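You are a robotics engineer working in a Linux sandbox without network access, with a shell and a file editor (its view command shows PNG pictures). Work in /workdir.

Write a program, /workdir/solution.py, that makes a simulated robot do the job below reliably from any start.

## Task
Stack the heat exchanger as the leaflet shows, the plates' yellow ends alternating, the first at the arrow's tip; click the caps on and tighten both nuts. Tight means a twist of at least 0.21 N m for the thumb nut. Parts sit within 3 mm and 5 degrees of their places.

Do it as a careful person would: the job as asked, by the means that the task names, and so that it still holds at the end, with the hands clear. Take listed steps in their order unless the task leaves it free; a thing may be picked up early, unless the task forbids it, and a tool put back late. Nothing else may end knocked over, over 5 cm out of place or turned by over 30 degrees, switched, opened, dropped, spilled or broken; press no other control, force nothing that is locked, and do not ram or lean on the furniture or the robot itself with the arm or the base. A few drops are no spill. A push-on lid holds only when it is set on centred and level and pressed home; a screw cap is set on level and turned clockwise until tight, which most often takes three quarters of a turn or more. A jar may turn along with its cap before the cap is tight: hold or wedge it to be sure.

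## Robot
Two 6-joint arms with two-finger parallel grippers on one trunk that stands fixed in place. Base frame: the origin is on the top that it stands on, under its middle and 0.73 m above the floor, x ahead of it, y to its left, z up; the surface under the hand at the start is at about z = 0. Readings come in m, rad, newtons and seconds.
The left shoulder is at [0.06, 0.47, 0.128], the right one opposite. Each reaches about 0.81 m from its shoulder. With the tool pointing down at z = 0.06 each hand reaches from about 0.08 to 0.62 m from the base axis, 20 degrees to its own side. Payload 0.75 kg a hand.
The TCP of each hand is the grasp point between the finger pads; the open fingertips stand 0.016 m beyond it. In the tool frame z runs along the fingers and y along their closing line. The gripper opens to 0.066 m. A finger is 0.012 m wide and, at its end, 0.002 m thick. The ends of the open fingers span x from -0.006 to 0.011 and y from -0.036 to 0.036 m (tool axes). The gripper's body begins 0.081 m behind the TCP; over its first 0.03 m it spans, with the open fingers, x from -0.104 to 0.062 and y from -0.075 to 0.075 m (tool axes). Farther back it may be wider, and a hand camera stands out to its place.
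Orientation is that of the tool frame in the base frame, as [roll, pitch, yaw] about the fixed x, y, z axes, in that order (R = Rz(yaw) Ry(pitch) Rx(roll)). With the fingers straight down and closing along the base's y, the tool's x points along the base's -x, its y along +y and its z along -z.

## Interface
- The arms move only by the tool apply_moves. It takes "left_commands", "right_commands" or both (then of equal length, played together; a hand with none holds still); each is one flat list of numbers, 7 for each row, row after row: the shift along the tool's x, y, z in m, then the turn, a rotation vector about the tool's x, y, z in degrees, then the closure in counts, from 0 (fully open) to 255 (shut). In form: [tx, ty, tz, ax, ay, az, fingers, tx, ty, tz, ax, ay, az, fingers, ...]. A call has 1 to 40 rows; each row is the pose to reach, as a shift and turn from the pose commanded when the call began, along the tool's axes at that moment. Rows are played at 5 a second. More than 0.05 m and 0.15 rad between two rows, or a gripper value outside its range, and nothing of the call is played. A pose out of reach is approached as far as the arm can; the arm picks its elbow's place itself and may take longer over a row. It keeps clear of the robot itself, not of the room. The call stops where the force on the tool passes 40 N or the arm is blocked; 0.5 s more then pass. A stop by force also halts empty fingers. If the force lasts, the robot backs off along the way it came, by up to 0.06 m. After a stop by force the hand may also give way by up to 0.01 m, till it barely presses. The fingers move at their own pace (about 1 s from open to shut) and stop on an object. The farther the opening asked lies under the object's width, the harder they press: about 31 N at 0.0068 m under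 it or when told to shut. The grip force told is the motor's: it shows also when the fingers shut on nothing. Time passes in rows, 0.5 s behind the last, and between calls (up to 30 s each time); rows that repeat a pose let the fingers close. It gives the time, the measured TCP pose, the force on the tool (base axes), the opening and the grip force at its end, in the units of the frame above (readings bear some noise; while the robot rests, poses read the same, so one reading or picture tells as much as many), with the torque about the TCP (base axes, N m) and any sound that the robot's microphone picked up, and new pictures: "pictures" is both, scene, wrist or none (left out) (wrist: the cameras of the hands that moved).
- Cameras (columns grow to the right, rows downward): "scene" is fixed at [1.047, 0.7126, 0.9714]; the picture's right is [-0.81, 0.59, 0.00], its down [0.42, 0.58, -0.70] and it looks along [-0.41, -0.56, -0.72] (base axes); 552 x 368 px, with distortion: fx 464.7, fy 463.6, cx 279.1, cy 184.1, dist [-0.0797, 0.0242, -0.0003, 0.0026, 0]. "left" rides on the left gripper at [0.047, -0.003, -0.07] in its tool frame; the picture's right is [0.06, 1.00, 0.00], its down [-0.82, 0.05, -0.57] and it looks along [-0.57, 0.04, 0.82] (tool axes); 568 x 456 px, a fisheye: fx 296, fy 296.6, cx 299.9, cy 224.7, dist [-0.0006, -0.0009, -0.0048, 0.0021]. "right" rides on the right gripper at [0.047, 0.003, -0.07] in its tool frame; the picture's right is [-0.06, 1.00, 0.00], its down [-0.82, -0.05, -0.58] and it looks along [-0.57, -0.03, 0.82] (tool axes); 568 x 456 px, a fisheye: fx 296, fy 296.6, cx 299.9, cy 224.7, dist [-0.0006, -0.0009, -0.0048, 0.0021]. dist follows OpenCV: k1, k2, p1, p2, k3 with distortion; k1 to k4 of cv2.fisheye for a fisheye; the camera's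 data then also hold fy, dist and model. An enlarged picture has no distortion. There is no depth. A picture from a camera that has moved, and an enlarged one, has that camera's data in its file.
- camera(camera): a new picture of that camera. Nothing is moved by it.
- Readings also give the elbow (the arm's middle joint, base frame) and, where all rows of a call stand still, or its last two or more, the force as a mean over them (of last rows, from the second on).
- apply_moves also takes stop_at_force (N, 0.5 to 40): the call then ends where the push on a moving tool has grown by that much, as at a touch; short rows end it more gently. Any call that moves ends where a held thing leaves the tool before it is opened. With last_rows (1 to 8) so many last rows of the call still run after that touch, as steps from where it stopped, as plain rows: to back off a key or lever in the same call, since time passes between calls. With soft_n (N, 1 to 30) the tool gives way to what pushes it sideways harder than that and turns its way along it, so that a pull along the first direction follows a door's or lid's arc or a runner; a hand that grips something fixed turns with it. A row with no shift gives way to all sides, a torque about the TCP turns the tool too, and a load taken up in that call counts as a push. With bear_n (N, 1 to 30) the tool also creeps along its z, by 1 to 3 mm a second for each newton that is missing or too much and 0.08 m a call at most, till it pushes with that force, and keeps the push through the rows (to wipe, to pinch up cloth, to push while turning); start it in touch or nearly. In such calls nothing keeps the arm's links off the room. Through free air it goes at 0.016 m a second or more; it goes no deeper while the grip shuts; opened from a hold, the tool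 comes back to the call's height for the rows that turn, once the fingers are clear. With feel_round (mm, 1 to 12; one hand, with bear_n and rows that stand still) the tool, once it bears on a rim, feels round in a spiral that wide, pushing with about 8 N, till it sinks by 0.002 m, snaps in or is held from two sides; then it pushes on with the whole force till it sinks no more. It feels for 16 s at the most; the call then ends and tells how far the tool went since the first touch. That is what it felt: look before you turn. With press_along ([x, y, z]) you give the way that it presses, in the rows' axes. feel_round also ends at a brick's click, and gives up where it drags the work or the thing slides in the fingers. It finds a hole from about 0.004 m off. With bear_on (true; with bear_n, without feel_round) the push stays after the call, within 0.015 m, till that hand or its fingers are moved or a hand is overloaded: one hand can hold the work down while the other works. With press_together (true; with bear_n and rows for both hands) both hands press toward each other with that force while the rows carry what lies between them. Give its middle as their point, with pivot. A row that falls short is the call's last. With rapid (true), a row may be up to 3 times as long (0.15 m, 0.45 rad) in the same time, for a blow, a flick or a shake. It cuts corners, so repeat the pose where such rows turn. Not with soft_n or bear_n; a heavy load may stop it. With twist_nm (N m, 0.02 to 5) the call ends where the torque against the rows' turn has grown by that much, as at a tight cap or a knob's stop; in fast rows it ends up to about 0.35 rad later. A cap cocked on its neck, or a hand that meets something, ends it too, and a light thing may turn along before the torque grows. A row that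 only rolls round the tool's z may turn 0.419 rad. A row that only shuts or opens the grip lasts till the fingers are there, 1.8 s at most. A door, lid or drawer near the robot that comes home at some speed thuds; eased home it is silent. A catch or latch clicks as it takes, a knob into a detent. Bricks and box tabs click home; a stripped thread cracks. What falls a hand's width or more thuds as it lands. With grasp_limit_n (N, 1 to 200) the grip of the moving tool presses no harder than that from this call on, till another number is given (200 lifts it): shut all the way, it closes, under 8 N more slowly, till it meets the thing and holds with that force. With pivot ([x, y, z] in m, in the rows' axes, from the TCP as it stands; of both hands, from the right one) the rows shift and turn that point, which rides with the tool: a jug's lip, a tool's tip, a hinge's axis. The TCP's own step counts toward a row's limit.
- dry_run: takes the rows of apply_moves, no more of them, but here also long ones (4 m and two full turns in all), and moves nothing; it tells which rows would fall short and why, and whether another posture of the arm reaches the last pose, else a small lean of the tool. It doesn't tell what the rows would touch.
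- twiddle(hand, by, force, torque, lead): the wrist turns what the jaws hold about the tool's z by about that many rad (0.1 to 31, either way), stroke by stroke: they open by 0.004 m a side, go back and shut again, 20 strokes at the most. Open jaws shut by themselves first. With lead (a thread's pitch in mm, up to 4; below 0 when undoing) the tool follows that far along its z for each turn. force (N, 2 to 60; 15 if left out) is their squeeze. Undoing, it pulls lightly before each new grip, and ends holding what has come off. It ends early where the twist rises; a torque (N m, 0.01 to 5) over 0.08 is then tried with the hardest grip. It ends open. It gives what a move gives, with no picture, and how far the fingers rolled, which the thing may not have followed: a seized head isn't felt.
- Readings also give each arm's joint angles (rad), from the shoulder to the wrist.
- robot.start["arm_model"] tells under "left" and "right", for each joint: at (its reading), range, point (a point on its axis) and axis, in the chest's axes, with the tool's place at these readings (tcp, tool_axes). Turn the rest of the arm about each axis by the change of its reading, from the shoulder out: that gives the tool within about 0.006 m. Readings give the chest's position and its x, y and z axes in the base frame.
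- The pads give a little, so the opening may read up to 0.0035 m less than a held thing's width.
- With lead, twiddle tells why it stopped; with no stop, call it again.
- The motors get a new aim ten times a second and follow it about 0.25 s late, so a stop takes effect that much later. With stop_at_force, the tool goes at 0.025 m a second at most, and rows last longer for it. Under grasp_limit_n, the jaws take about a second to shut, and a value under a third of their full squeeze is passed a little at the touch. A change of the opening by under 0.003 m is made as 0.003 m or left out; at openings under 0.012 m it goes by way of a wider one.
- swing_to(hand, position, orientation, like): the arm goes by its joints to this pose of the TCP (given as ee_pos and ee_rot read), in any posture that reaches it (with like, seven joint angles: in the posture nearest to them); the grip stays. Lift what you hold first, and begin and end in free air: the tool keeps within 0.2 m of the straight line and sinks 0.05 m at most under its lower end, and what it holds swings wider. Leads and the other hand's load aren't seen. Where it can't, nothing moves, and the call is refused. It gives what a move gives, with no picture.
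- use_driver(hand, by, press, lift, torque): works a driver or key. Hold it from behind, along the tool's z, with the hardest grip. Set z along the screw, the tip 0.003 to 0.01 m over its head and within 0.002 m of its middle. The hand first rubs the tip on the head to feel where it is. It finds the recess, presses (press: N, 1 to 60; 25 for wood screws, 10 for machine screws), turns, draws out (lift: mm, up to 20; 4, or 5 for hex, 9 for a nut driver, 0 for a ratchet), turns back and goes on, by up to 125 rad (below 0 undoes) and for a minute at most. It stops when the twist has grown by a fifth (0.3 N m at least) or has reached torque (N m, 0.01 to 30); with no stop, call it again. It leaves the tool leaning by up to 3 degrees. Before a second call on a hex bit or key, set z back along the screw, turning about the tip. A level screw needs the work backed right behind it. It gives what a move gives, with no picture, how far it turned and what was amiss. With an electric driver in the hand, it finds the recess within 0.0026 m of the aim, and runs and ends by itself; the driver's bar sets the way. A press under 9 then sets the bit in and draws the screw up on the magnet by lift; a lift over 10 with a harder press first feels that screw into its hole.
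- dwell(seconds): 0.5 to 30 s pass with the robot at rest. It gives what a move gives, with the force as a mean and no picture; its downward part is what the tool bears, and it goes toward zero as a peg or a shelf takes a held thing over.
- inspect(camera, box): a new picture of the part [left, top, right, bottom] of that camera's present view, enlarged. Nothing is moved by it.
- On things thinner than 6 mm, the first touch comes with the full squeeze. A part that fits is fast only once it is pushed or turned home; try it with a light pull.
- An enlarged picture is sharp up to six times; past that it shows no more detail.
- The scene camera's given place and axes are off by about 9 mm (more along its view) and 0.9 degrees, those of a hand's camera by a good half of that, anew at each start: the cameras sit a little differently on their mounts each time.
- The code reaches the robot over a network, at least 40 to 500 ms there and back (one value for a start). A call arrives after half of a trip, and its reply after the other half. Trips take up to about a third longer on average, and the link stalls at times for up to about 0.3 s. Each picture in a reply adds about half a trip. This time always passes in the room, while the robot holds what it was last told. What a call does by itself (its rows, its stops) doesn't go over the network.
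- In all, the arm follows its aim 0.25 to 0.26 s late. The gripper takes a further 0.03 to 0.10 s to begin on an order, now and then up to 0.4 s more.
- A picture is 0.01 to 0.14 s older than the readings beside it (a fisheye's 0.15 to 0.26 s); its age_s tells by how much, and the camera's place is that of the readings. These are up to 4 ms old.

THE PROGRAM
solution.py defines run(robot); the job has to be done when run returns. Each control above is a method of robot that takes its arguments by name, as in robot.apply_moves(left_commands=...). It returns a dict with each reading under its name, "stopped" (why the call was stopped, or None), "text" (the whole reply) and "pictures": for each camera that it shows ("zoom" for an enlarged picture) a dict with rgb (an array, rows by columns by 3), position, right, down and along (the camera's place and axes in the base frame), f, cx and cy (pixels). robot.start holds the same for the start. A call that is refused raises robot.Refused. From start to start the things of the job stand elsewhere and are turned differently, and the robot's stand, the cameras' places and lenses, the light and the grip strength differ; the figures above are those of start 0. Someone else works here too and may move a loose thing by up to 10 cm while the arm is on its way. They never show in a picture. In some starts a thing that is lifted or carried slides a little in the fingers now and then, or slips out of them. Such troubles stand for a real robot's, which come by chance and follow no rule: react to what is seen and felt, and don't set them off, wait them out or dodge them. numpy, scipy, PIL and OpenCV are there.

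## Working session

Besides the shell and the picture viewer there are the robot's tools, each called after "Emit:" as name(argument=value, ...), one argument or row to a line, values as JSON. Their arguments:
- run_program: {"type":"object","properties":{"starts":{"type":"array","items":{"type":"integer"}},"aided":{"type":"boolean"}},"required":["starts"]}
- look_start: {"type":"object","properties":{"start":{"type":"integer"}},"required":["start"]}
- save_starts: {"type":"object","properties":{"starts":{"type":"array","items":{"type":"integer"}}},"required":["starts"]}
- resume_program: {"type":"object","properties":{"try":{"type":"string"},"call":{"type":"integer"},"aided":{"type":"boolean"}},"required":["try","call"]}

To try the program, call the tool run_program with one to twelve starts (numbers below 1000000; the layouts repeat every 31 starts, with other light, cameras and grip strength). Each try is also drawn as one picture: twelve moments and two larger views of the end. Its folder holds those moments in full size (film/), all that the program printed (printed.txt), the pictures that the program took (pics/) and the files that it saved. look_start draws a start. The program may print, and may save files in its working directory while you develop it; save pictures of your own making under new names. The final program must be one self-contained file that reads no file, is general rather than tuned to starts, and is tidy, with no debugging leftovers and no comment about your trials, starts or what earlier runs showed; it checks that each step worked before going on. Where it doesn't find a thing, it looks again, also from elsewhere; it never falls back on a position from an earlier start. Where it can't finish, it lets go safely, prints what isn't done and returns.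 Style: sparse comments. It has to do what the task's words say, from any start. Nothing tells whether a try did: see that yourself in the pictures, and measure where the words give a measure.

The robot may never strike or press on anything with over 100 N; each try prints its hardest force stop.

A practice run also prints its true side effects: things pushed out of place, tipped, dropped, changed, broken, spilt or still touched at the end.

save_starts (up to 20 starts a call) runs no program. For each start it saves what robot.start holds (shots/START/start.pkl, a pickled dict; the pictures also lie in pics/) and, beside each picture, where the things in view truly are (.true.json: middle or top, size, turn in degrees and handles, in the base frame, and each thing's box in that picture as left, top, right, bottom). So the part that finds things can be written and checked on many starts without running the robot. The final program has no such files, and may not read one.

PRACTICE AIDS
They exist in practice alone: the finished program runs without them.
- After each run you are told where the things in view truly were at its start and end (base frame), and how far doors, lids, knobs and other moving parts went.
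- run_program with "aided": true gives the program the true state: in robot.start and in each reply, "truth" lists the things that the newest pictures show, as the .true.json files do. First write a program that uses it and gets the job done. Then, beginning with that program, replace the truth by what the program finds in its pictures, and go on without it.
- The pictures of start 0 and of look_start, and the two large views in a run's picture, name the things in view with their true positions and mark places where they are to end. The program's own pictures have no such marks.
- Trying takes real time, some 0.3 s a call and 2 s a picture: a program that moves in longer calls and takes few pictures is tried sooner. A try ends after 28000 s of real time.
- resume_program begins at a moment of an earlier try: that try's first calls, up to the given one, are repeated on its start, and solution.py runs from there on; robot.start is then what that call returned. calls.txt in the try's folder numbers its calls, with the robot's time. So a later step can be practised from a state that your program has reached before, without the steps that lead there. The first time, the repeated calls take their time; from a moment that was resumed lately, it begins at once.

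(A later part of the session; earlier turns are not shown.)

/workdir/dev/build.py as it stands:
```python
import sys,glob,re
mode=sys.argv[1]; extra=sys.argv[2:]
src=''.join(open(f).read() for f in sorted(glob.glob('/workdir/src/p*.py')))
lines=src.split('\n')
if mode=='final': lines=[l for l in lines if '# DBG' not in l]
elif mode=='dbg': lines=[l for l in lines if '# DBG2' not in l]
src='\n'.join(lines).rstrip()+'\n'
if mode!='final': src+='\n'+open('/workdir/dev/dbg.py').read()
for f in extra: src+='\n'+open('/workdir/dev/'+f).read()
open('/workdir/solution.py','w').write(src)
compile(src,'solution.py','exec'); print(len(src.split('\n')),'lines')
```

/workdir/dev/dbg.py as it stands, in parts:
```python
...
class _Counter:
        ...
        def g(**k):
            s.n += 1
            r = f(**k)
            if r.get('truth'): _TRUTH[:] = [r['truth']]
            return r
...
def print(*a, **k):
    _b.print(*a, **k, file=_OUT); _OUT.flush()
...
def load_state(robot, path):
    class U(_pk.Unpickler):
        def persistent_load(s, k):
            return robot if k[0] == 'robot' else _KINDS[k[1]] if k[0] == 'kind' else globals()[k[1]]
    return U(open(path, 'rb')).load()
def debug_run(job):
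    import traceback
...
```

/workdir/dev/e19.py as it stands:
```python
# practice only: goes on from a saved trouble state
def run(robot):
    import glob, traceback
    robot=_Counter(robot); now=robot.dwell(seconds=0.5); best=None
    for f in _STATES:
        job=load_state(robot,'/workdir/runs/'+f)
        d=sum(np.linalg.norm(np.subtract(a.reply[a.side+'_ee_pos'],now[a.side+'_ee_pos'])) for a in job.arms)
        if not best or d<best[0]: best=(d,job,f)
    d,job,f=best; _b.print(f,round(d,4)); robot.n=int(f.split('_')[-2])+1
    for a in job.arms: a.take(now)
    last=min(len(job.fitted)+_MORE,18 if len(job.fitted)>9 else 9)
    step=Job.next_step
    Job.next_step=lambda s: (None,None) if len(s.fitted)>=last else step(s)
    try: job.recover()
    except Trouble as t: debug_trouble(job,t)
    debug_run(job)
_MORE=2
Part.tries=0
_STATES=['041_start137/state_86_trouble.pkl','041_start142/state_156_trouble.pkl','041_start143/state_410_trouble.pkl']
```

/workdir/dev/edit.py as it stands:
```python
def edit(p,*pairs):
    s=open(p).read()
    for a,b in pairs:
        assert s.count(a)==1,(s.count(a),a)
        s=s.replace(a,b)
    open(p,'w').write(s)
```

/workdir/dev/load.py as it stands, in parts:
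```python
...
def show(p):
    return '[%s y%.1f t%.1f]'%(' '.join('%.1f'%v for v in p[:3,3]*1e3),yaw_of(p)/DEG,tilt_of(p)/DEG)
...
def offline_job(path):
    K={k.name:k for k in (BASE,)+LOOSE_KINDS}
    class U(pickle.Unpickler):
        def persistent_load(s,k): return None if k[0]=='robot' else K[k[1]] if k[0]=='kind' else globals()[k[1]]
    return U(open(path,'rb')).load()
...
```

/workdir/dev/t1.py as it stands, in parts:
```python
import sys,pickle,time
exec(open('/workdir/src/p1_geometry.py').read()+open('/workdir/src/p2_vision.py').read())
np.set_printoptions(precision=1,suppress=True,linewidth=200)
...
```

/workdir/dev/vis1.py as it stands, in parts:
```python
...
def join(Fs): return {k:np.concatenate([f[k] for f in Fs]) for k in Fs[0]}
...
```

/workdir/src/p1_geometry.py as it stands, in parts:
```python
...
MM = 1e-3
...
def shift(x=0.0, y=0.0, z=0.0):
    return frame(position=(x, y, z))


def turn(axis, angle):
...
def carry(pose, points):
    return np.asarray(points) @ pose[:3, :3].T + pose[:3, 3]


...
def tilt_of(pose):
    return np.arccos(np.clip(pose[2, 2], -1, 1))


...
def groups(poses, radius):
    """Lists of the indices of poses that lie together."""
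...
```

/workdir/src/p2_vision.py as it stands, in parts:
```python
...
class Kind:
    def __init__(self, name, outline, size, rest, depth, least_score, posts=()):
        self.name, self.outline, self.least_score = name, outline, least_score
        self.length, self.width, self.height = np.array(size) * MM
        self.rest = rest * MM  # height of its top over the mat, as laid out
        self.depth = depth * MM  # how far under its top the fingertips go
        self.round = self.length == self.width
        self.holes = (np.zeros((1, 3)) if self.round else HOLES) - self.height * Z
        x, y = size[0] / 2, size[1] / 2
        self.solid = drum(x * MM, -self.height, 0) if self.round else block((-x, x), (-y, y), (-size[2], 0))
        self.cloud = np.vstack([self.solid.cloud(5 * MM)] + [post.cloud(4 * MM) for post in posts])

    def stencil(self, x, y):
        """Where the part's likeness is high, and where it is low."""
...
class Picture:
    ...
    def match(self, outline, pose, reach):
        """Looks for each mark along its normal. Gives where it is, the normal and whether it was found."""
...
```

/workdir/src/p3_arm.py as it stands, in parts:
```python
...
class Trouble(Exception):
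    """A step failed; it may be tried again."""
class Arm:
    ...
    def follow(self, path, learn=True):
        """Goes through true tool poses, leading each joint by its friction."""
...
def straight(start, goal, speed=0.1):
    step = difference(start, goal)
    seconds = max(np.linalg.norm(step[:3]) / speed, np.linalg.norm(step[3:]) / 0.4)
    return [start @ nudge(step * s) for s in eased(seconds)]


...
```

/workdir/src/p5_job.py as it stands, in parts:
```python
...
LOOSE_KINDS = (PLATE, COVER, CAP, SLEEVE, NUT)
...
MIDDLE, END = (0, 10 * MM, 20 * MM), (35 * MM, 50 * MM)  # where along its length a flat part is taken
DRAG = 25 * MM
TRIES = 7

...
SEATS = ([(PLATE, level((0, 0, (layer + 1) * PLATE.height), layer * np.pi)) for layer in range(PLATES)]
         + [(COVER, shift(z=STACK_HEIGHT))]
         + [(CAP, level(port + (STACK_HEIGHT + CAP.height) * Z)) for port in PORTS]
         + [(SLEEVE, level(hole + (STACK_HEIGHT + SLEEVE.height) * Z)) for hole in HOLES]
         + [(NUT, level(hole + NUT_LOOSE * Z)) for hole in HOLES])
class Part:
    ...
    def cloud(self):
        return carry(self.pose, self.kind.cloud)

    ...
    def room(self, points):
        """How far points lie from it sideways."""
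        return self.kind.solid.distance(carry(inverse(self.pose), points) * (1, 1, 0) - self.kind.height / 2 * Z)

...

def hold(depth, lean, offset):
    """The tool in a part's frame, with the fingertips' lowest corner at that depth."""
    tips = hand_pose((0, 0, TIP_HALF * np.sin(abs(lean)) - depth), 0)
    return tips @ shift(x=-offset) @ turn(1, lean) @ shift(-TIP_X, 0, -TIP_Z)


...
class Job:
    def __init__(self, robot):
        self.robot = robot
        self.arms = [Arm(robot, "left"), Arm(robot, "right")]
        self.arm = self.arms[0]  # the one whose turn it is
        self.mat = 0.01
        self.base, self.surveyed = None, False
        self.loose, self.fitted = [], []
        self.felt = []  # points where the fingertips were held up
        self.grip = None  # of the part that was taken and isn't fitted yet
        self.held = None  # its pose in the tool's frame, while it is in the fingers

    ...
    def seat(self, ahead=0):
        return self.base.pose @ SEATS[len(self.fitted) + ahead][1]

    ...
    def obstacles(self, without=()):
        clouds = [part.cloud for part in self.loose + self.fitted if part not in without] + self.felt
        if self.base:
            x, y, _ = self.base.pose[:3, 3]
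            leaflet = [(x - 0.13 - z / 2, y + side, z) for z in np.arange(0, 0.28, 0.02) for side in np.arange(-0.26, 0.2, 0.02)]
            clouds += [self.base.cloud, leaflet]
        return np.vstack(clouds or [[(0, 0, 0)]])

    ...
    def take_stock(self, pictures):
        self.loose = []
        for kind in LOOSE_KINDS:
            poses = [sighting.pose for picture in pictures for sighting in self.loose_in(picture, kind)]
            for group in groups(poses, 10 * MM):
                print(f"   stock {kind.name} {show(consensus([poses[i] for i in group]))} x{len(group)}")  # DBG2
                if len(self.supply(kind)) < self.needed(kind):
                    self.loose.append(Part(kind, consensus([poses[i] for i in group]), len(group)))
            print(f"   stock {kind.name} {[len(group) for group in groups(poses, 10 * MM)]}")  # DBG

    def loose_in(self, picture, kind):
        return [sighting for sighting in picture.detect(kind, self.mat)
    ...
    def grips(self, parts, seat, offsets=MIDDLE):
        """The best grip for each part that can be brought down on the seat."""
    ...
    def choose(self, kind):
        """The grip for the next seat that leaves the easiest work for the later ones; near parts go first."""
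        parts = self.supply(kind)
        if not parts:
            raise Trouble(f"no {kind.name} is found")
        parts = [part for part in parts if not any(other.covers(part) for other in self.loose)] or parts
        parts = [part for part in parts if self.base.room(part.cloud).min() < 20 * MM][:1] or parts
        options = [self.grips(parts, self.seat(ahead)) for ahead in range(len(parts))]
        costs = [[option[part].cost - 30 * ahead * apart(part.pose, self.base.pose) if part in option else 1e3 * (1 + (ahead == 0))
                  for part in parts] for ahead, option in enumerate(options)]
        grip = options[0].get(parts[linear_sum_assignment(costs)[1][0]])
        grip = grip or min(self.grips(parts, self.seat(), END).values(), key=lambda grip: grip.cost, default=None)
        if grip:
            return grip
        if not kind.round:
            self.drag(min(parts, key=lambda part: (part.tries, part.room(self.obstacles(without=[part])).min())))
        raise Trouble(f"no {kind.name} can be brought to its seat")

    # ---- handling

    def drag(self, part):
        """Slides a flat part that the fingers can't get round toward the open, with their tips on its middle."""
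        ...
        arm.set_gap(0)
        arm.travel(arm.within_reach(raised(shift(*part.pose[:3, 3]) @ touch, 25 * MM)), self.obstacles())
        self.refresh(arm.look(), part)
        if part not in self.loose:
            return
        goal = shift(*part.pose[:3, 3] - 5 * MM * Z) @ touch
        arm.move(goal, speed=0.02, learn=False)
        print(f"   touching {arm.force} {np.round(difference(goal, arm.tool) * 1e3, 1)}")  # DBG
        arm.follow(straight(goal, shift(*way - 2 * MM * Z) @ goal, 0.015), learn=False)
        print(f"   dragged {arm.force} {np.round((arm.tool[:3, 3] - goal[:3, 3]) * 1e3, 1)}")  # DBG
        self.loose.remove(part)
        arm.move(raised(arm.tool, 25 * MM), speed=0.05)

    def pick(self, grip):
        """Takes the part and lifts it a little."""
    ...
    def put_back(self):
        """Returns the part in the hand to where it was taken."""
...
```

```bash
cd /workdir; cat > /tmp/ed1.py <<'EOF'
import sys; sys.path.insert(0,'dev')
from edit import edit
edit('src/p2_vision.py',
("""        self.cloud = np.vstack([self.solid.cloud(5 * MM)] + [post.cloud(4 * MM) for post in posts])
""",
"""        self.cloud = np.vstack([self.solid.cloud(5 * MM)] + [post.cloud(4 * MM) for post in posts])
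        self.face = np.mgrid[-x:x:4, -y:y:4, 0:1 - self.round].reshape(3, -1).T * MM
"""))
edit('src/p5_job.py',
("TRIES = 7","TRIES = 9"),
("""        self.loose, self.fitted = [], []
        self.felt""","""        self.loose, self.fitted = [], []
        self.places = []  # kind and pose of each part as it was laid out
        self.felt"""),
("""        clouds = [part.cloud for part in self.loose + self.fitted if part not in without] + self.felt
""","""        clouds = [part.cloud for part in self.loose + self.fitted if part not in without] + self.felt
        clouds += [carry(part.pose, part.kind.face) for part in self.loose if part not in without]
"""),
("""            print(f"   stock {kind.name} {[len(group) for group in groups(poses, 10 * MM)]}")  # DBG
""","""            print(f"   stock {kind.name} {[len(group) for group in groups(poses, 10 * MM)]}")  # DBG
        self.places = [(part.kind, part.pose) for part in self.loose]
"""),
("""        grip = grip or min(self.grips(parts, self.seat(), END).values(), key=lambda grip: grip.cost, default=None)
        if grip:
            return grip
        if not kind.round:
            self.drag(min(parts, key=lambda part: (part.tries, part.room(self.obstacles(without=[part])).min())))
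        raise Trouble(f"no {kind.name} can be brought to its seat")

    # ---- handling
""","""        grip = grip or cheapest(self.grips(parts, self.seat(), END).values())
        if not grip:
            self.shift_one(parts)
            raise Trouble(f"no {kind.name} can be brought to its seat")
        return grip

    # ---- handling

    def shift_one(self, parts):
        \"\"\"Gets one of the parts to where it is easier to take: carries it to a vacant place, or else drags it.\"\"\"
        kind = parts[0].kind
        vacant = [pose @ turn(2, spin) for other, pose in self.places for spin in (0, np.pi)
                  if other is kind and all(part.room(carry(pose, kind.cloud)).min() > 20 * MM for part in self.loose)]
        grip = cheapest(grip for place in vacant for grip in self.grips(parts, place).values())
        if grip:
            print(f"relay to {show(grip.seat)}")  # DBG
            self.pick(grip)
            grip.source = grip.seat
            self.put_back()
        elif not kind.round:
            self.drag(min(parts, key=lambda part: (part.tries, part.room(self.obstacles(without=[part])).min())))
"""),
("""def hold(depth, lean, offset):""","""def cheapest(grips):
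    return min(grips, key=lambda grip: grip.cost, default=None)


def hold(depth, lean, offset):"""),
)
EOF
python3 /tmp/ed1.py
cat > dev/off3.py <<'EOF'
import sys
sys.path.insert(0,'dev')
from load import *
Part.tries=0
class Stop(Exception): pass
def stop(s,a): raise Stop()
Job.take_turn=stop
for f in sys.argv[1:]:
    j=offline_job('runs/'+f);kind=SEATS[len(j.fitted)][0];print(f,len(j.fitted));t=time.time()
    if not hasattr(j,'places'): j.places=[(p.kind,p.grip.source) for p in j.fitted]
    try: g=j.choose(kind);print('  ->',show(g.part.pose),g.arm.side,round(g.cost),round(g.opening*1e3))
    except (Trouble,Stop) as e: print('  ',repr(e))
    print('  ',round(time.time()-t,1),'s')
EOF
python3 - <<'EOF'
import sys; sys.path.insert(0,'dev')
from load import *
print([(k.name,k.face.shape) for k in LOOSE_KINDS])
EOF
python3 dev/off3.py 048_start143/state_4{24,34,44,54,64,84}_cleared.pkl 049_start143/state_29_cleared.pkl; ls runs/041_start143/*.pkl
```

```text
[('plate', (560, 3)), ('cover', (560, 3)), ('cap', (0, 3)), ('sleeve', (0, 3)), ('nut', (0, 3))]
048_start143/state_424_cleared.pkl 8
drag plate [480.1 61.6 20.7 y89.6 t9.3] by [25.  0.  0.] left heading 75 lean 32 effort 43
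   Stop()
   2.5 s
048_start143/state_434_cleared.pkl 8
drag plate [484.0 61.3 20.3 y88.9 t8.1] by [25.  0.  0.] left heading 75 lean 32 effort 43
   Stop()
   2.5 s
048_start143/state_444_cleared.pkl 8
drag plate [489.5 60.2 20.2 y87.5 t7.1] by [22. 12.  0.] left heading 75 lean 32 effort 43
   Stop()
   2.4 s
048_start143/state_454_cleared.pkl 8
relay to [423.8 438.2 25.3 y-0.4 t0.6]
plate 8: left cost 62 [502.7 51.0 16.6 y86.7 t1.1] lean 16 open 59 t=962.1
   Stop()
   2.7 s
048_start143/state_464_cleared.pkl 8
relay to [423.8 438.2 25.3 y-0.4 t0.6]
plate 8: left cost 35 [507.8 30.6 15.9 y86.7 t0.5] lean 24 open 66 t=984.3
   Stop()
   2.6 s
048_start143/state_484_cleared.pkl 8
relay to [423.8 438.2 25.3 y-0.4 t0.6]
plate 8: left cost 44 [507.1 -5.3 16.6 y86.9 t0.5] lean 36 open 66 t=1025.6
   Stop()
   2.2 s
049_start143/state_29_cleared.pkl 0
  -> [422.1 187.9 24.3 y179.5 t0.0] left 35 66
   12.0 s
runs/041_start143/log.pkl
runs/041_start143/state_126_done.pkl
runs/041_start143/state_151_done.pkl
runs/041_start143/state_163_trouble.pkl
runs/041_start143/state_167_cleared.pkl
runs/041_start143/state_198_done.pkl
runs/041_start143/state_211_trouble.pkl
runs/041_start143/state_215_cleared.pkl
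runs/041_start143/state_236_done.pkl
runs/041_start143/state_248_trouble.pkl
runs/041_start143/state_252_cleared.pkl
runs/041_start143/state_326_done.pkl
runs/041_start143/state_351_done.pkl
runs/041_start143/state_377_done.pkl
runs/041_start143/state_410_trouble.pkl
runs/041_start143/state_413_cleared.pkl
runs/041_start143/state_413_trouble.pkl
runs/041_start143/state_416_cleared.pkl
runs/041_start143/state_416_trouble.pkl
runs/041_start143/state_419_cleared.pkl
runs/041_start143/state_419_trouble.pkl
runs/041_start143/state_422_cleared.pkl
runs/041_start143/state_422_trouble.pkl
runs/041_start143/state_425_cleared.pkl
runs/041_start143/state_425_trouble.pkl
runs/041_start143/state_428_cleared.pkl
runs/041_start143/state_428_trouble.pkl
runs/041_start143/state_431_cleared.pkl
runs/041_start143/state_431_trouble.pkl
runs/041_start143/state_55_done.pkl
runs/041_start143/state_66_trouble.pkl
runs/041_start143/state_70_cleared.pkl
runs/041_start143/state_99_done.pkl
```

```bash
cd /workdir; python3 - <<'EOF'
import sys; sys.path.insert(0,'dev')
from edit import edit
edit('src/p5_job.py',
("""        arm.follow(straight(goal, shift(*way - 2 * MM * Z) @ goal, 0.015), learn=False)
""","""        sink = 2 * MM + DRAG * np.sin(tilt_of(part.pose))
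        arm.follow(straight(goal, shift(*way - sink * Z) @ goal, 0.015), learn=False)
"""))
edit('dev/dbg.py',("    return U(open(path, 'rb')).load()\n","""    job = U(open(path, 'rb')).load()
    if not hasattr(job, 'places'): job.places = [(p.kind, p.grip.source) for p in job.fitted]
    return job
"""))
EOF
python3 dev/build.py all e22.py
```

```text
1679 lines
```

Emit:
resume_program(
  try="041_start143",
  call=55,
  aided=true,
)

```text
start 143: the program ran to its end; ended at 429 s after 141 calls; force stops 0; side effects: none; picture: runs/050_start143/film.png
truly, at the start (base frame, m): chevron plate middle [0.415, -0.13, 0.023], turned 180.0 degrees; chevron plate middle [0.415, -0.213, 0.023], turned 180.0 degrees; chevron plate middle [0.415, -0.296, 0.023], turned 0.0 degrees; chevron plate middle [0.415, -0.379, 0.023], turned 180.0 degrees; chevron plate middle [0.415, 0.19, 0.023], turned 0.0 degrees; chevron plate middle [0.415, 0.273, 0.023], turned 180.0 degrees; chevron plate middle [0.415, 0.356, 0.023], turned 0.0 degrees; chevron plate middle [0.415, 0.439, 0.023], turned 0.0 degrees; chevron plate middle [0.58, -0.07, 0.023], turned 90.0 degrees; cover plate middle [0.58, 0.13, 0.033], turned 90.0 degrees; spacer sleeve middle [0.555, -0.21, 0.025], turned 90.0 degrees; spacer sleeve middle [0.555, -0.265, 0.025], turned 90.0 degrees; thumb nut middle [0.555, -0.325, 0.019], turned 90.0 degrees; thumb nut middle [0.617, -0.325, 0.019], turned 90.0 degrees; port cap middle [0.55, 0.27, 0.021], turned 90.0 degrees; port cap middle [0.55, 0.325, 0.021], turned 90.0 degrees
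truly, at the end (base frame, m): chevron plate middle [0.415, -0.13, 0.023], turned 180.0 degrees; chevron plate middle [0.415, 0.029, 0.028], turned 90.0 degrees; chevron plate middle [0.415, 0.029, 0.032], turned -90.0 degrees; chevron plate middle [0.415, -0.379, 0.023], turned 180.0 degrees; chevron plate middle [0.415, 0.19, 0.023], turned 0.0 degrees; chevron plate middle [0.415, 0.273, 0.023], turned 180.0 degrees; chevron plate middle [0.415, 0.029, 0.04], turned -90.0 degrees; chevron plate middle [0.415, 0.029, 0.036], turned 90.0 degrees; chevron plate middle [0.58, -0.07, 0.023], turned 90.0 degrees; cover plate middle [0.58, 0.13, 0.033], turned 90.0 degrees; spacer sleeve middle [0.555, -0.21, 0.025], turned 90.0 degrees; spacer sleeve middle [0.555, -0.265, 0.025], turned 90.0 degrees; thumb nut middle [0.555, -0.325, 0.019], turned 90.0 degrees; thumb nut middle [0.617, -0.325, 0.019], turned 90.0 degrees; port cap middle [0.55, 0.27, 0.021], turned 90.0 degrees; port cap middle [0.55, 0.325, 0.021], turned 90.0 degrees
TROUBLE call 24 t=218 pic 3 step 0 right at [407.8 -314.6 68.1 y-150.1 t178.2]: no plate can be brought to its seat
TROUBLE call 85 t=327 pic 21 step 2 left at [432.7 455.6 67.5 y179.8 t178.5]: no plate can be brought to its seat
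fitted 4 tight [] t=429 real 236 cpu 35
```

```bash
cd /workdir; grep -n "drag\|touching\|relay\|^plate" runs/050_start143/out.txt | cut -c1-160; python3 dev/build.py all e19.py
```

```text
8:drag plate [418.2 -301.1 24.2 y177.7 t0.8] by [-18. -18.   0.] right heading 30 lean 0 effort 0
10:   touching [-2.68 -2.67 19.51] [-0.4 -0.2 -5.1 -0.1 -4.1  0.3]
11:   dragged [4.73 3.7  3.8 ] [-14.8 -15.5   5.6]
17:plate 0: right cost 102 [417.8 -247.5 24.9 y-2.2 t0.3] lean 12 open 59 t=222.1
41:plate 1: right cost 63 [409.3 -311.7 23.3 y177.8 t0.5] lean 16 open 66 t=262.4
63:drag plate [423.9 438.8 25.3 y-178.8 t0.3] by [ 0. 25.  0.] left heading 0 lean 0 effort 0
65:   touching [-5.54 -0.71 19.18] [-0.4  0.  -5.3  3.6 -6.8  2.2]
66:   dragged [ 0.56 -7.93 21.9 ] [ 4.2 16.4  5.5]
70:plate 2: left cost 45 [428.2 455.2 24.9 y-178.1 t0.6] lean 8 open 66 t=331.1
89:plate 3: left cost 49 [421.0 384.3 25.2 y-178.6 t0.6] lean 8 open 66 t=366.7
1667 lines
```

Emit:
resume_program(
  try="041_start143",
  call=410,
  aided=true,
)

```text
start 143: the program ran to its end; ended at 1107 s after 110 calls; force stops 0; side effects: none; picture: runs/051_start143/film.png
truly, at the start (base frame, m): chevron plate middle [0.415, -0.13, 0.023], turned 180.0 degrees; chevron plate middle [0.415, -0.213, 0.023], turned 180.0 degrees; chevron plate middle [0.415, -0.296, 0.023], turned 0.0 degrees; chevron plate middle [0.415, -0.379, 0.023], turned 180.0 degrees; chevron plate middle [0.415, 0.19, 0.023], turned 0.0 degrees; chevron plate middle [0.415, 0.273, 0.023], turned 180.0 degrees; chevron plate middle [0.415, 0.356, 0.023], turned 0.0 degrees; chevron plate middle [0.415, 0.439, 0.023], turned 0.0 degrees; chevron plate middle [0.58, -0.07, 0.023], turned 90.0 degrees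; cover plate middle [0.58, 0.13, 0.033], turned 90.0 degrees; spacer sleeve middle [0.555, -0.21, 0.025], turned 90.0 degrees; spacer sleeve middle [0.555, -0.265, 0.025], turned 90.0 degrees; thumb nut middle [0.555, -0.325, 0.019], turned 90.0 degrees; thumb nut middle [0.617, -0.325, 0.019], turned 90.0 degrees; port cap middle [0.55, 0.27, 0.021], turned 90.0 degrees; port cap middle [0.55, 0.325, 0.021], turned 90.0 degrees
truly, at the end (base frame, m): chevron plate middle [0.415, 0.029, 0.032], turned -90.0 degrees; chevron plate middle [0.415, 0.029, 0.04], turned -90.0 degrees; chevron plate middle [0.416, 0.029, 0.048], turned -90.0 degrees; chevron plate middle [0.416, 0.029, 0.056], turned -90.0 degrees; chevron plate middle [0.415, 0.029, 0.028], turned 90.0 degrees; chevron plate middle [0.414, 0.029, 0.06], turned 90.0 degrees; chevron plate middle [0.415, 0.029, 0.044], turned 90.0 degrees; chevron plate middle [0.415, 0.03, 0.052], turned 90.0 degrees; chevron plate middle [0.415, 0.029, 0.036], turned 89.0 degrees; cover plate middle [0.58, 0.13, 0.033], turned 90.0 degrees; spacer sleeve middle [0.555, -0.21, 0.025], turned 90.0 degrees; spacer sleeve middle [0.555, -0.265, 0.025], turned 90.0 degrees; thumb nut middle [0.555, -0.325, 0.019], turned 90.0 degrees; thumb nut middle [0.617, -0.325, 0.019], turned 90.0 degrees; port cap middle [0.55, 0.27, 0.021], turned 90.0 degrees; port cap middle [0.55, 0.325, 0.021], turned 90.0 degrees
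041_start143/state_410_trouble.pkl 0.0021
TROUBLE call 420 t=896 pic 2 step 8 left at [502.4 68.9 49.6 y-105.1 t155.7]: no plate can be brought to its seat
TROUBLE call 430 t=918 pic 4 step 8 left at [504.5 67.8 53.4 y-105.5 t155.5]: no plate can be brought to its seat
TROUBLE call 440 t=940 pic 6 step 8 left at [508.7 69.1 53.5 y-105.1 t147.4]: no plate can be brought to its seat
TROUBLE call 450 t=963 pic 8 step 8 left at [513.4 70.1 55.1 y-105.3 t147.8]: no plate can be brought to its seat
TROUBLE call 460 t=986 pic 10 step 8 left at [513.0 56.9 54.4 y-105.4 t147.1]: no plate can be brought to its seat
TROUBLE call 470 t=1011 pic 12 step 8 left at [509.2 41.0 56.3 y-74.9 t163.6]: no plate can be brought to its seat
TROUBLE call 489 t=1045 pic 16 step 8 left at [437.3 437.2 75.1 y-180.0 t157.0]: no plate can be brought to its seat
fitted 9 tight [] t=1107 real 235 cpu 49
```

```bash
cd /workdir; grep -n "drag\|touching\|relay\|^plate\|new " runs/051_start143/out.txt | cut -c1-160
```

```text
4:drag plate [476.7 62.2 22.3 y89.5 t16.0] by [25.  0.  0.] left heading 75 lean 24 effort 42
6:   touching [ 2.27  0.9  10.09] [ 2.8 -1.7 -4.4  7.4 10.   0.6]
7:   dragged [-6.78  3.6   6.26] [24.4 -3.5 -0.5]
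9:   new plate [478.8 61.3 23.2 y89.4 t15.4] s0.98
11:drag plate [478.8 61.3 23.2 y89.4 t15.4] by [25.  0.  0.] left heading 75 lean 24 effort 40
13:   touching [1.12 0.41 7.88] [ 2.3 -1.5 -5.1  9.8  4.8  6.1]
14:   dragged [-7.21  3.84  5.58] [24.1 -3.4  0.1]
16:   new plate [481.7 61.0 20.6 y89.2 t8.8] s0.99
18:drag plate [481.7 61.0 20.6 y89.2 t8.8] by [25.  0.  0.] left heading 75 lean 32 effort 43
20:   touching [1.05 0.61 7.14] [ 3.2 -1.4 -4.7  4.8  5.3  5.4]
21:   dragged [-7.34  3.23  4.7 ] [24.5 -3.4  2.7]
24:   new plate [485.2 60.3 20.6 y88.3 t7.8] s0.99
26:drag plate [485.2 60.3 20.6 y88.3 t7.8] by [25.  0.  0.] left heading 75 lean 32 effort 43
28:   touching [-1.25  2.06  5.28] [ 3.2 -0.7 -4.8  5.8  5.4  3.8]
29:   dragged [-7.21  3.23  4.25] [24.5 -2.7  2.9]
32:   new plate [489.0 60.0 20.1 y87.8 t7.2] s0.99
34:drag plate [489.0 60.0 20.1 y87.8 t7.2] by [ 22. -13.   0.] left heading 75 lean 32 effort 47
36:   touching [-0.15  0.51  5.23] [ 3.4 -0.9 -4.9  2.8  7.5  5.6]
37:   dragged [-7.63  4.75  4.9 ] [ 21.9 -14.7   2.4]
40:   new plate [496.0 54.4 16.5 y87.6 t1.2] s1.00
42:drag plate [496.0 54.4 16.5 y87.6 t1.2] by [ 13. -22.   0.] left heading 105 lean 16 effort 55
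44:   touching [ 0.23  0.87 10.51] [ 2.6 -0.7 -5.2  1.8  6.6 -0.2]
45:   dragged [-6.44  6.67  4.02] [ 15.  -21.2   6. ]
47:   new plate [509.1 36.0 16.0 y87.8 t0.5] s1.00
49:relay to [423.8 438.2 25.3 y-0.4 t0.6]
50:plate 8: left cost 35 [509.1 36.0 16.0 y87.8 t0.5] lean 24 open 66 t=1015.2
59:plate 8: left cost 53 [425.1 437.0 25.0 y-0.1 t0.7] lean 12 open 66 t=1048.2
```

View /workdir/runs/051_start143/film.png

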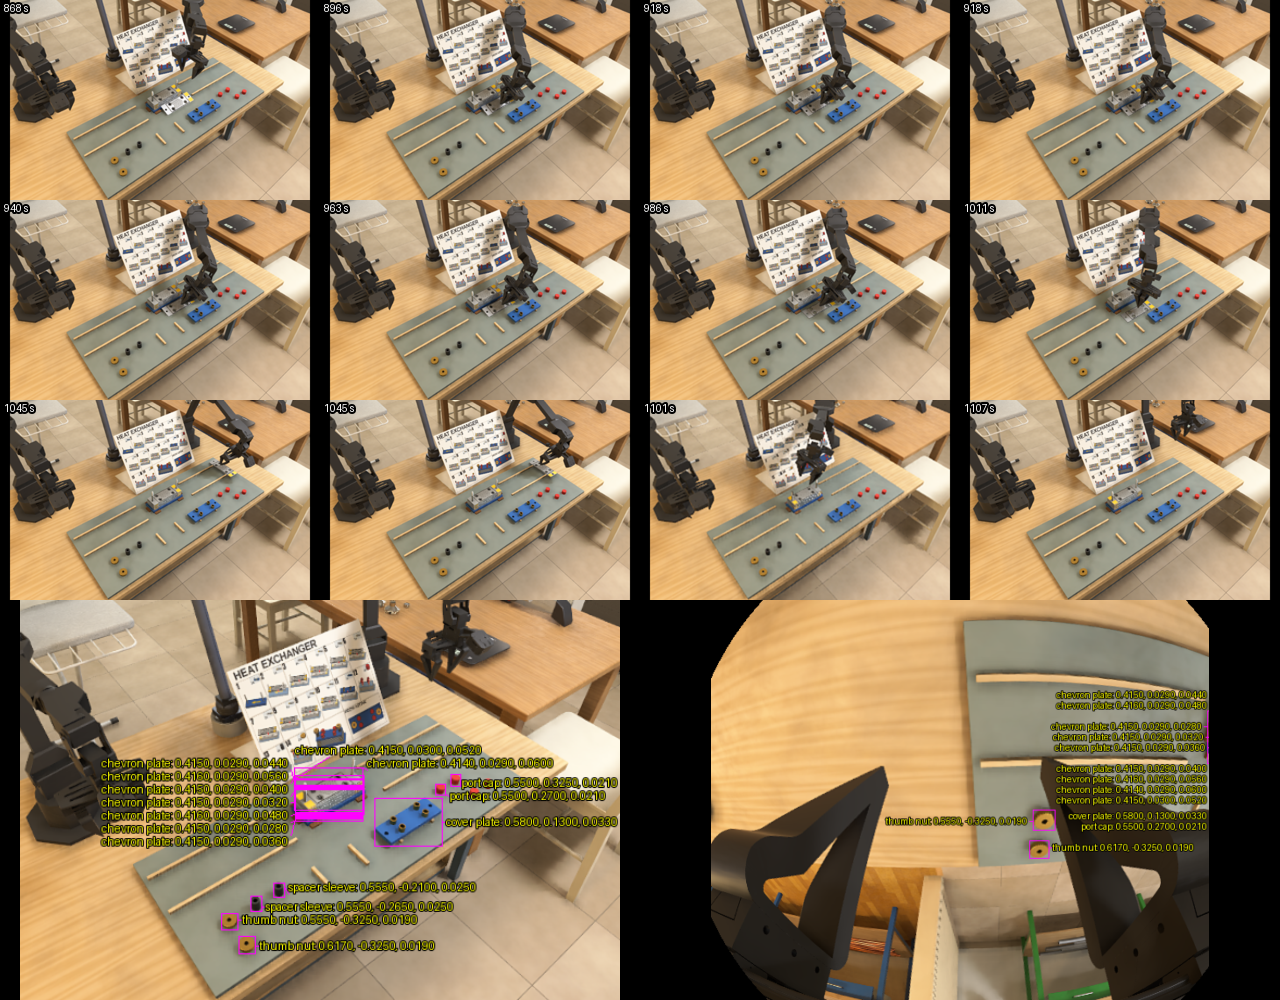

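```bash
cd /workdir; sed -i 's/^TRIES = 9/TRIES = 11/' src/p5_job.py; python3 dev/build.py dbg
```

```text
1644 lines
```

Emit:
run_program(
  starts=[146],
)

```text
start 146: the program ran to its end; ended at 1398 s after 875 calls; force stops 0; side effects: none; picture: runs/052_start146/film.png
truly, at the start (base frame, m): chevron plate middle [0.415, -0.13, 0.023], turned -180.0 degrees; chevron plate middle [0.415, -0.213, 0.023], turned -180.0 degrees; chevron plate middle [0.415, -0.296, 0.023], turned 0.0 degrees; chevron plate middle [0.415, -0.379, 0.023], turned -180.0 degrees; chevron plate middle [0.415, 0.19, 0.023], turned 0.0 degrees; chevron plate middle [0.415, 0.273, 0.023], turned -180.0 degrees; chevron plate middle [0.415, 0.356, 0.023], turned 0.0 degrees; chevron plate middle [0.415, 0.439, 0.023], turned 0.0 degrees; chevron plate middle [0.58, -0.07, 0.023], turned 90.0 degrees; cover plate middle [0.58, 0.13, 0.033], turned 90.0 degrees; spacer sleeve middle [0.555, -0.21, 0.025], turned 90.0 degrees; spacer sleeve middle [0.555, -0.265, 0.025], turned 90.0 degrees; thumb nut middle [0.555, -0.325, 0.019], turned 90.0 degrees; thumb nut middle [0.617, -0.325, 0.019], turned 90.0 degrees; port cap middle [0.55, 0.27, 0.021], turned 90.0 degrees; port cap middle [0.55, 0.325, 0.021], turned 90.0 degrees
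truly, at the end (base frame, m): chevron plate middle [0.415, 0.03, 0.032], turned -90.0 degrees; chevron plate middle [0.414, 0.031, 0.039], turned -90.0 degrees; chevron plate middle [0.415, 0.03, 0.055], turned -90.0 degrees; chevron plate middle [0.414, 0.03, 0.051], turned 90.0 degrees; chevron plate middle [0.415, 0.03, 0.028], turned 90.0 degrees; chevron plate middle [0.415, 0.03, 0.047], turned -90.0 degrees; chevron plate middle [0.415, 0.03, 0.043], turned 90.0 degrees; chevron plate middle [0.414, 0.03, 0.059], turned 90.0 degrees; chevron plate middle [0.415, 0.031, 0.035], turned 90.0 degrees; cover plate middle [0.414, 0.03, 0.073], turned 90.0 degrees; spacer sleeve middle [0.414, 0.1, 0.084], turned 175.0 degrees; spacer sleeve middle [0.414, -0.04, 0.084], turned -75.0 degrees; thumb nut middle [0.414, -0.04, 0.104], turned -15.0 degrees; thumb nut middle [0.414, 0.1, 0.104], turned 26.0 degrees; port cap middle [0.429, -0.007, 0.08], turned 133.0 degrees; port cap middle [0.428, 0.067, 0.08], turned 76.0 degrees
TROUBLE call 90 t=239 pic 34 step 1 right at [391.1 -129.1 85.5 y-12.9 t164.3]: the right arm was stopped in row 6 (right hand): the held thing left the tool; the commanded pose is now the m
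fitted 18 tight [1, 1, 1, 1, 0, 0, 1, 1] t=1398 real 2131 cpu 213
```

```bash
cd /workdir; grep -n "nut \[" runs/052_start146/out.txt | cut -c1-150; python3 - <<'EOF'
import re
L=open('/workdir/runs/052_start146/out.txt').read().split('\n')
idx=[i for i,l in enumerate(L) if l.startswith('   nut ')]
for a,b in zip(idx[::2],idx[1::2]):
    T=[l for l in L[a:b] if l.startswith('   turn')]
    print(len(T)); print(' '.join('%s/%s/%s'%tuple(re.match(r'   turn (\S+) twist (\S+) walk (\S+)',l).groups()) for l in T[-45:]))
    print(T[-1])
EOF
grep -n -i "torque\|twist\|N m" runs/052_start146/printed.txt | head
```

```text
10:   stock nut [6, 5]
263:   nut [418.0 -43.0 118.7 y-90.5 t0.4] 0.85 play 7.3 stretch 0.5910 
343:   nut [417.6 -43.5 111.8 y-90.5 t0.6] 0.78 play 0.4 stretch 0.5916 
345:   nut [417.4 96.2 118.4 y-90.1 t0.2] 0.93 play 6.8 stretch 0.5601 
438:   nut [417.3 96.9 111.7 y-90.1 t0.0] 0.86 play 0.1 stretch 0.5610 
79
0.14/0.04/0.1 0.14/0.06/0.1 0.14/0.01/0.1 0.14/0.06/0.1 0.14/0.04/0.1 0.14/0.05/0.1 0.14/0.07/0.1 0.12/0.02/0.1 0.14/0.05/0.1 0.14/0.05/0.3 0.14/0.05/0.1 0.14/0.03/0.1 0.14/0.02/0.2 0.14/0.08/0.0 0.14/0.10/0.1 0.14/0.12/0.0 0.14/0.10/0.1 0.14/0.09/0.0 0.14/0.12/0.1 0.14/0.10/0.1 0.14/0.12/0.2 0.14/0.10/0.1 0.14/0.09/0.1 0.14/0.11/0.1 0.14/0.12/0.1 0.14/0.10/0.2 0.14/0.16/0.1 0.14/0.12/0.0 0.14/0.14/0.3 0.14/0.16/0.1 0.14/0.14/0.0 0.14/0.15/0.1 0.14/0.11/0.1 0.14/0.15/0.0 0.14/0.11/0.1 0.14/0.15/0.0 0.14/0.18/0.0 0.14/0.12/0.0 0.14/0.16/0.1 0.14/0.16/0.0 0.14/0.12/0.0 0.14/0.16/0.1 0.14/0.21/0.1 0.14/0.34/1.1 0.14/0.09/2.3
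   turn 0.14 twist 0.09 walk 2.3 gap 27.6 z 89.0 force [-1. -4. -7.]
92
0.14/0.03/0.3 0.14/0.03/0.1 0.14/0.04/0.1 0.14/0.02/0.2 0.14/0.09/0.1 0.14/0.04/0.1 0.14/0.06/0.1 0.14/0.03/0.0 0.14/0.06/0.0 0.14/0.06/0.0 0.14/0.09/0.0 0.14/0.09/0.0 0.14/0.10/0.0 0.14/0.11/0.0 0.14/0.12/0.0 0.14/0.12/0.1 0.14/0.08/0.0 0.14/0.09/0.0 0.14/0.11/0.0 0.14/0.07/0.0 0.14/0.09/0.0 0.14/0.09/0.0 0.14/0.11/0.0 0.14/0.12/0.0 0.14/0.12/0.0 0.14/0.14/0.0 0.14/0.16/0.0 0.14/0.15/0.0 0.14/0.16/0.0 0.14/0.13/0.0 0.14/0.16/0.0 0.14/0.17/0.1 0.14/0.20/0.0 0.14/0.18/0.0 0.14/0.21/0.0 0.14/0.19/0.1 0.14/0.18/0.1 0.14/0.29/1.6 0.07/0.26/0.4 0.07/0.18/0.6 0.07/0.11/0.3 0.07/0.05/0.5 0.07/0.04/0.1 0.07/0.25/0.1 0.07/0.40/0.5
   turn 0.07 twist 0.40 walk 0.5 gap 27.4 z 89.2 force [-0. -2. -1.]
```

```bash
cd /workdir; grep -H "left the tool\|slipped out" runs/0{3,4,5}*/printed.txt | sed 's/printed.txt:TROUBLE//' | cut -c1-130; echo; for d in runs/042_*; do echo $d $(grep -c "left the tool" $d/calls.txt); done; grep -h "left the tool" runs/042_*/calls.txt | cut -c1-200
```

```text
runs/031_start116/ call 473 t=888 pic 138 step 17 right at [606.0 -237.2 106.1 y-45.8 t140.0]: the right arm was stopped in row 6 
runs/035_start134/ call 131 t=325 pic 18 step 2 right at [516.7 -62.0 128.6 y89.3 t148.6]: the right arm was stopped in row 7 (rig
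runs/035_start134/ call 170 t=398 pic 29 step 3 right at [402.3 -216.6 48.2 y-0.9 t160.2]: the right arm was stopped in row 4 (rig
runs/035_start134/ call 191 t=450 pic 32 step 3 left at [458.6 217.8 94.6 y126.9 t171.8]: the left arm was stopped in row 23 (left
runs/037_start133/ call 239 t=552 pic 12 step 4 right at [421.4 24.2 101.8 y90.1 t157.1]: the right arm was stopped in row 6 (righ
runs/037_start133/ call 307 t=689 pic 30 step 7 right at [414.0 -374.5 49.7 y-0.3 t138.5]: the right arm was stopped in row 4 (rig
runs/039_start134/ call 315 t=683 pic 6 step 7 right at [386.8 -22.7 131.4 y88.4 t175.3]: the right arm was stopped in row 5 (righ
runs/039_start134/ call 349 t=757 pic 14 step 7 right at [383.0 -25.8 107.7 y85.5 t171.5]: the right arm was stopped in row 8 (rig
runs/043_start146/ call 492 t=901 pic 144 step 17 right at [558.1 -286.7 67.5 y134.1 t140.9]: the right arm was stopped in row 11 
runs/043_start146/ call 506 t=922 pic 147 step 17 right at [544.6 -264.6 62.0 y137.0 t140.4]: the right arm was stopped in row 9 (
runs/046_start142/ call 207 t=522 pic 20 step 2 right at [407.9 -22.0 142.1 y84.8 t159.5]: the right arm was stopped in row 15 (ri
runs/052_start146/ call 90 t=239 pic 34 step 1 right at [391.1 -129.1 85.5 y-12.9 t164.3]: the right arm was stopped in row 6 (rig

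runs/042_start144 0
runs/042_start145 0
runs/042_start146 0
runs/042_start147 0
runs/042_start148 0
runs/042_start149 0
runs/042_start150 0
runs/042_start151 0
runs/042_start152 0
runs/042_start153 0
runs/042_start154 0
runs/042_start155 0
```

```bash
cd /workdir; python3 dev/build.py final; cat src/p4_calib.py | grep -v "# DBG"; python3 -m pyflakes solution.py 2>&1 | head; awk 'length>140' solution.py | wc -l; grep -n "print(" solution.py
```

```text
1542 lines
# ---------------------------------------------------------------- calibration

def landmark_points(kind):
    corners = np.array([(x * kind.length / 3, y * kind.width / 2, 0) for x in (-1, 1) for y in (-1, 1)])
    return np.vstack([corners, HOLES + ROD_HEIGHT * Z]) if kind is BASE else corners


def fingertip_pixels(pictures):
    """Corners of the open fingertips: they are what stays dark in all of the hand's pictures."""
    first = pictures[0]
    brightest = np.percentile([p.rgb for p in pictures], 75, axis=0).astype(np.uint8)
    picture = Picture({**first.data, "rgb": brightest}, np.eye(4), first.arm.given_mount, OPEN_GAP)
    spread = np.r_[np.full(3, 6 * MM), np.full(3, 0.7 * DEG)]
    starts = [shift(x, y) for x, y in itertools.product((0, -6 * MM, 6 * MM), repeat=2)]
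    best = max((picture.fit(finger_outline, start, spread, 5 * MM, fingers=False) for start in starts),
               key=lambda sighting: sighting.score)
    if best.score < 0.6:
        raise Trouble("the fingertips can't be made out")
    return picture.pixels(carry(best.pose, FINGERTIPS))


FINGERTIPS = np.array([(TIP_X + x * TIP_HALF, y * OPEN_GAP / 2, TIP_Z) for x in (-1, 1) for y in (-1, 1)])


def find_landmarks(views):
    """The parts seen more than once, and for each sighting the pixels of some of the part's points."""
    landmarks, sightings = [], []
    for kind in (BASE, PLATE, COVER):
        seen = [(picture, local) for picture, other, local in views if other is kind and tilt_of(picture.pose @ local) < 10 * DEG]
        poses, points = [picture.pose @ local for picture, local in seen], landmark_points(kind)
        for group in groups(poses, 35 * MM):
            if len(group) < 2:
                continue
            place = consensus([poses[i] for i in group])
            for (picture, local), half_turn in itertools.product([seen[i] for i in group], (0, 1) if kind is COVER else (0,)):
                local = local @ turn(2, half_turn * np.pi)
                if abs(wrap(yaw_of(picture.pose @ local) - yaw_of(place))) < 15 * DEG:
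                    sightings.append((picture, len(landmarks), points, picture.project(carry(local, points))))
            landmarks.append((kind, place))
    return landmarks, sightings


def calibrate(arms, views):
    """Fits the arms' unknowns so that each level part is seen at one place in all the views.

    A view is (picture, kind, the part's pose in the camera's frame). Gives the height of the mat.
    """
    landmarks, sightings = find_landmarks(views)
    pictures = list(dict.fromkeys(picture for picture, _, _ in views))
    own = {arm: [p for p in pictures if p.arm is arm] for arm in arms}
    tips = {arm: fingertip_pixels(own[arm]) for arm in arms}
    size = len(CALIBRATION_SPREAD)

    def misfit(x):
        values = dict(zip(arms, x[:len(arms) * size].reshape(-1, size)))
        mat, moves = x[len(arms) * size], x[len(arms) * size + 1:].reshape(-1, 4)
        places = [level((*(place[:2, 3] + move[:2]), mat + kind.rest + move[2]), yaw_of(place) + move[3])
                  for (kind, place), move in zip(landmarks, moves)]
        mounts = {arm: arm.mount(values[arm]) for arm in arms}
        eyes = {p: inverse(p.arm.true_tool(p.angles, values[p.arm]) @ mounts[p.arm]) for p in pictures}
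        errors = [(p.project(carry(eyes[p] @ places[i], points)) - pixels).ravel() for p, i, points, pixels in sightings]
        errors += [2 * (own[arm][0].project(carry(inverse(mounts[arm]), FINGERTIPS)) - tips[arm]).ravel() for arm in arms]
        errors += [0.5 * values[arm] / CALIBRATION_SPREAD for arm in arms]
        return np.concatenate(errors + [moves[:, 2] / (0.5 * MM)])

    guess = np.r_[np.concatenate([arm.calibration for arm in arms]), 0.01, np.zeros(4 * len(landmarks))]
    for loss in ("soft_l1", "cauchy"):
        result = least_squares(misfit, guess, x_scale=0.01, loss=loss, max_nfev=25)
        guess = result.x
    for arm, values in zip(arms, guess[:len(arms) * size].reshape(-1, size)):
        arm.calibration = values
    if np.percentile(np.abs(result.fun), 85) > 1.5:
        raise Trouble("the arms can't be calibrated")
    return guess[len(arms) * size]


python3.13: No module named pyflakes
0
248:def plate_print():
258:GASKET, CHEVRONS = plate_print()
1524:                    print(f"Not done: {self.next_step()[0]}, and all after it, as {trouble}.")
```

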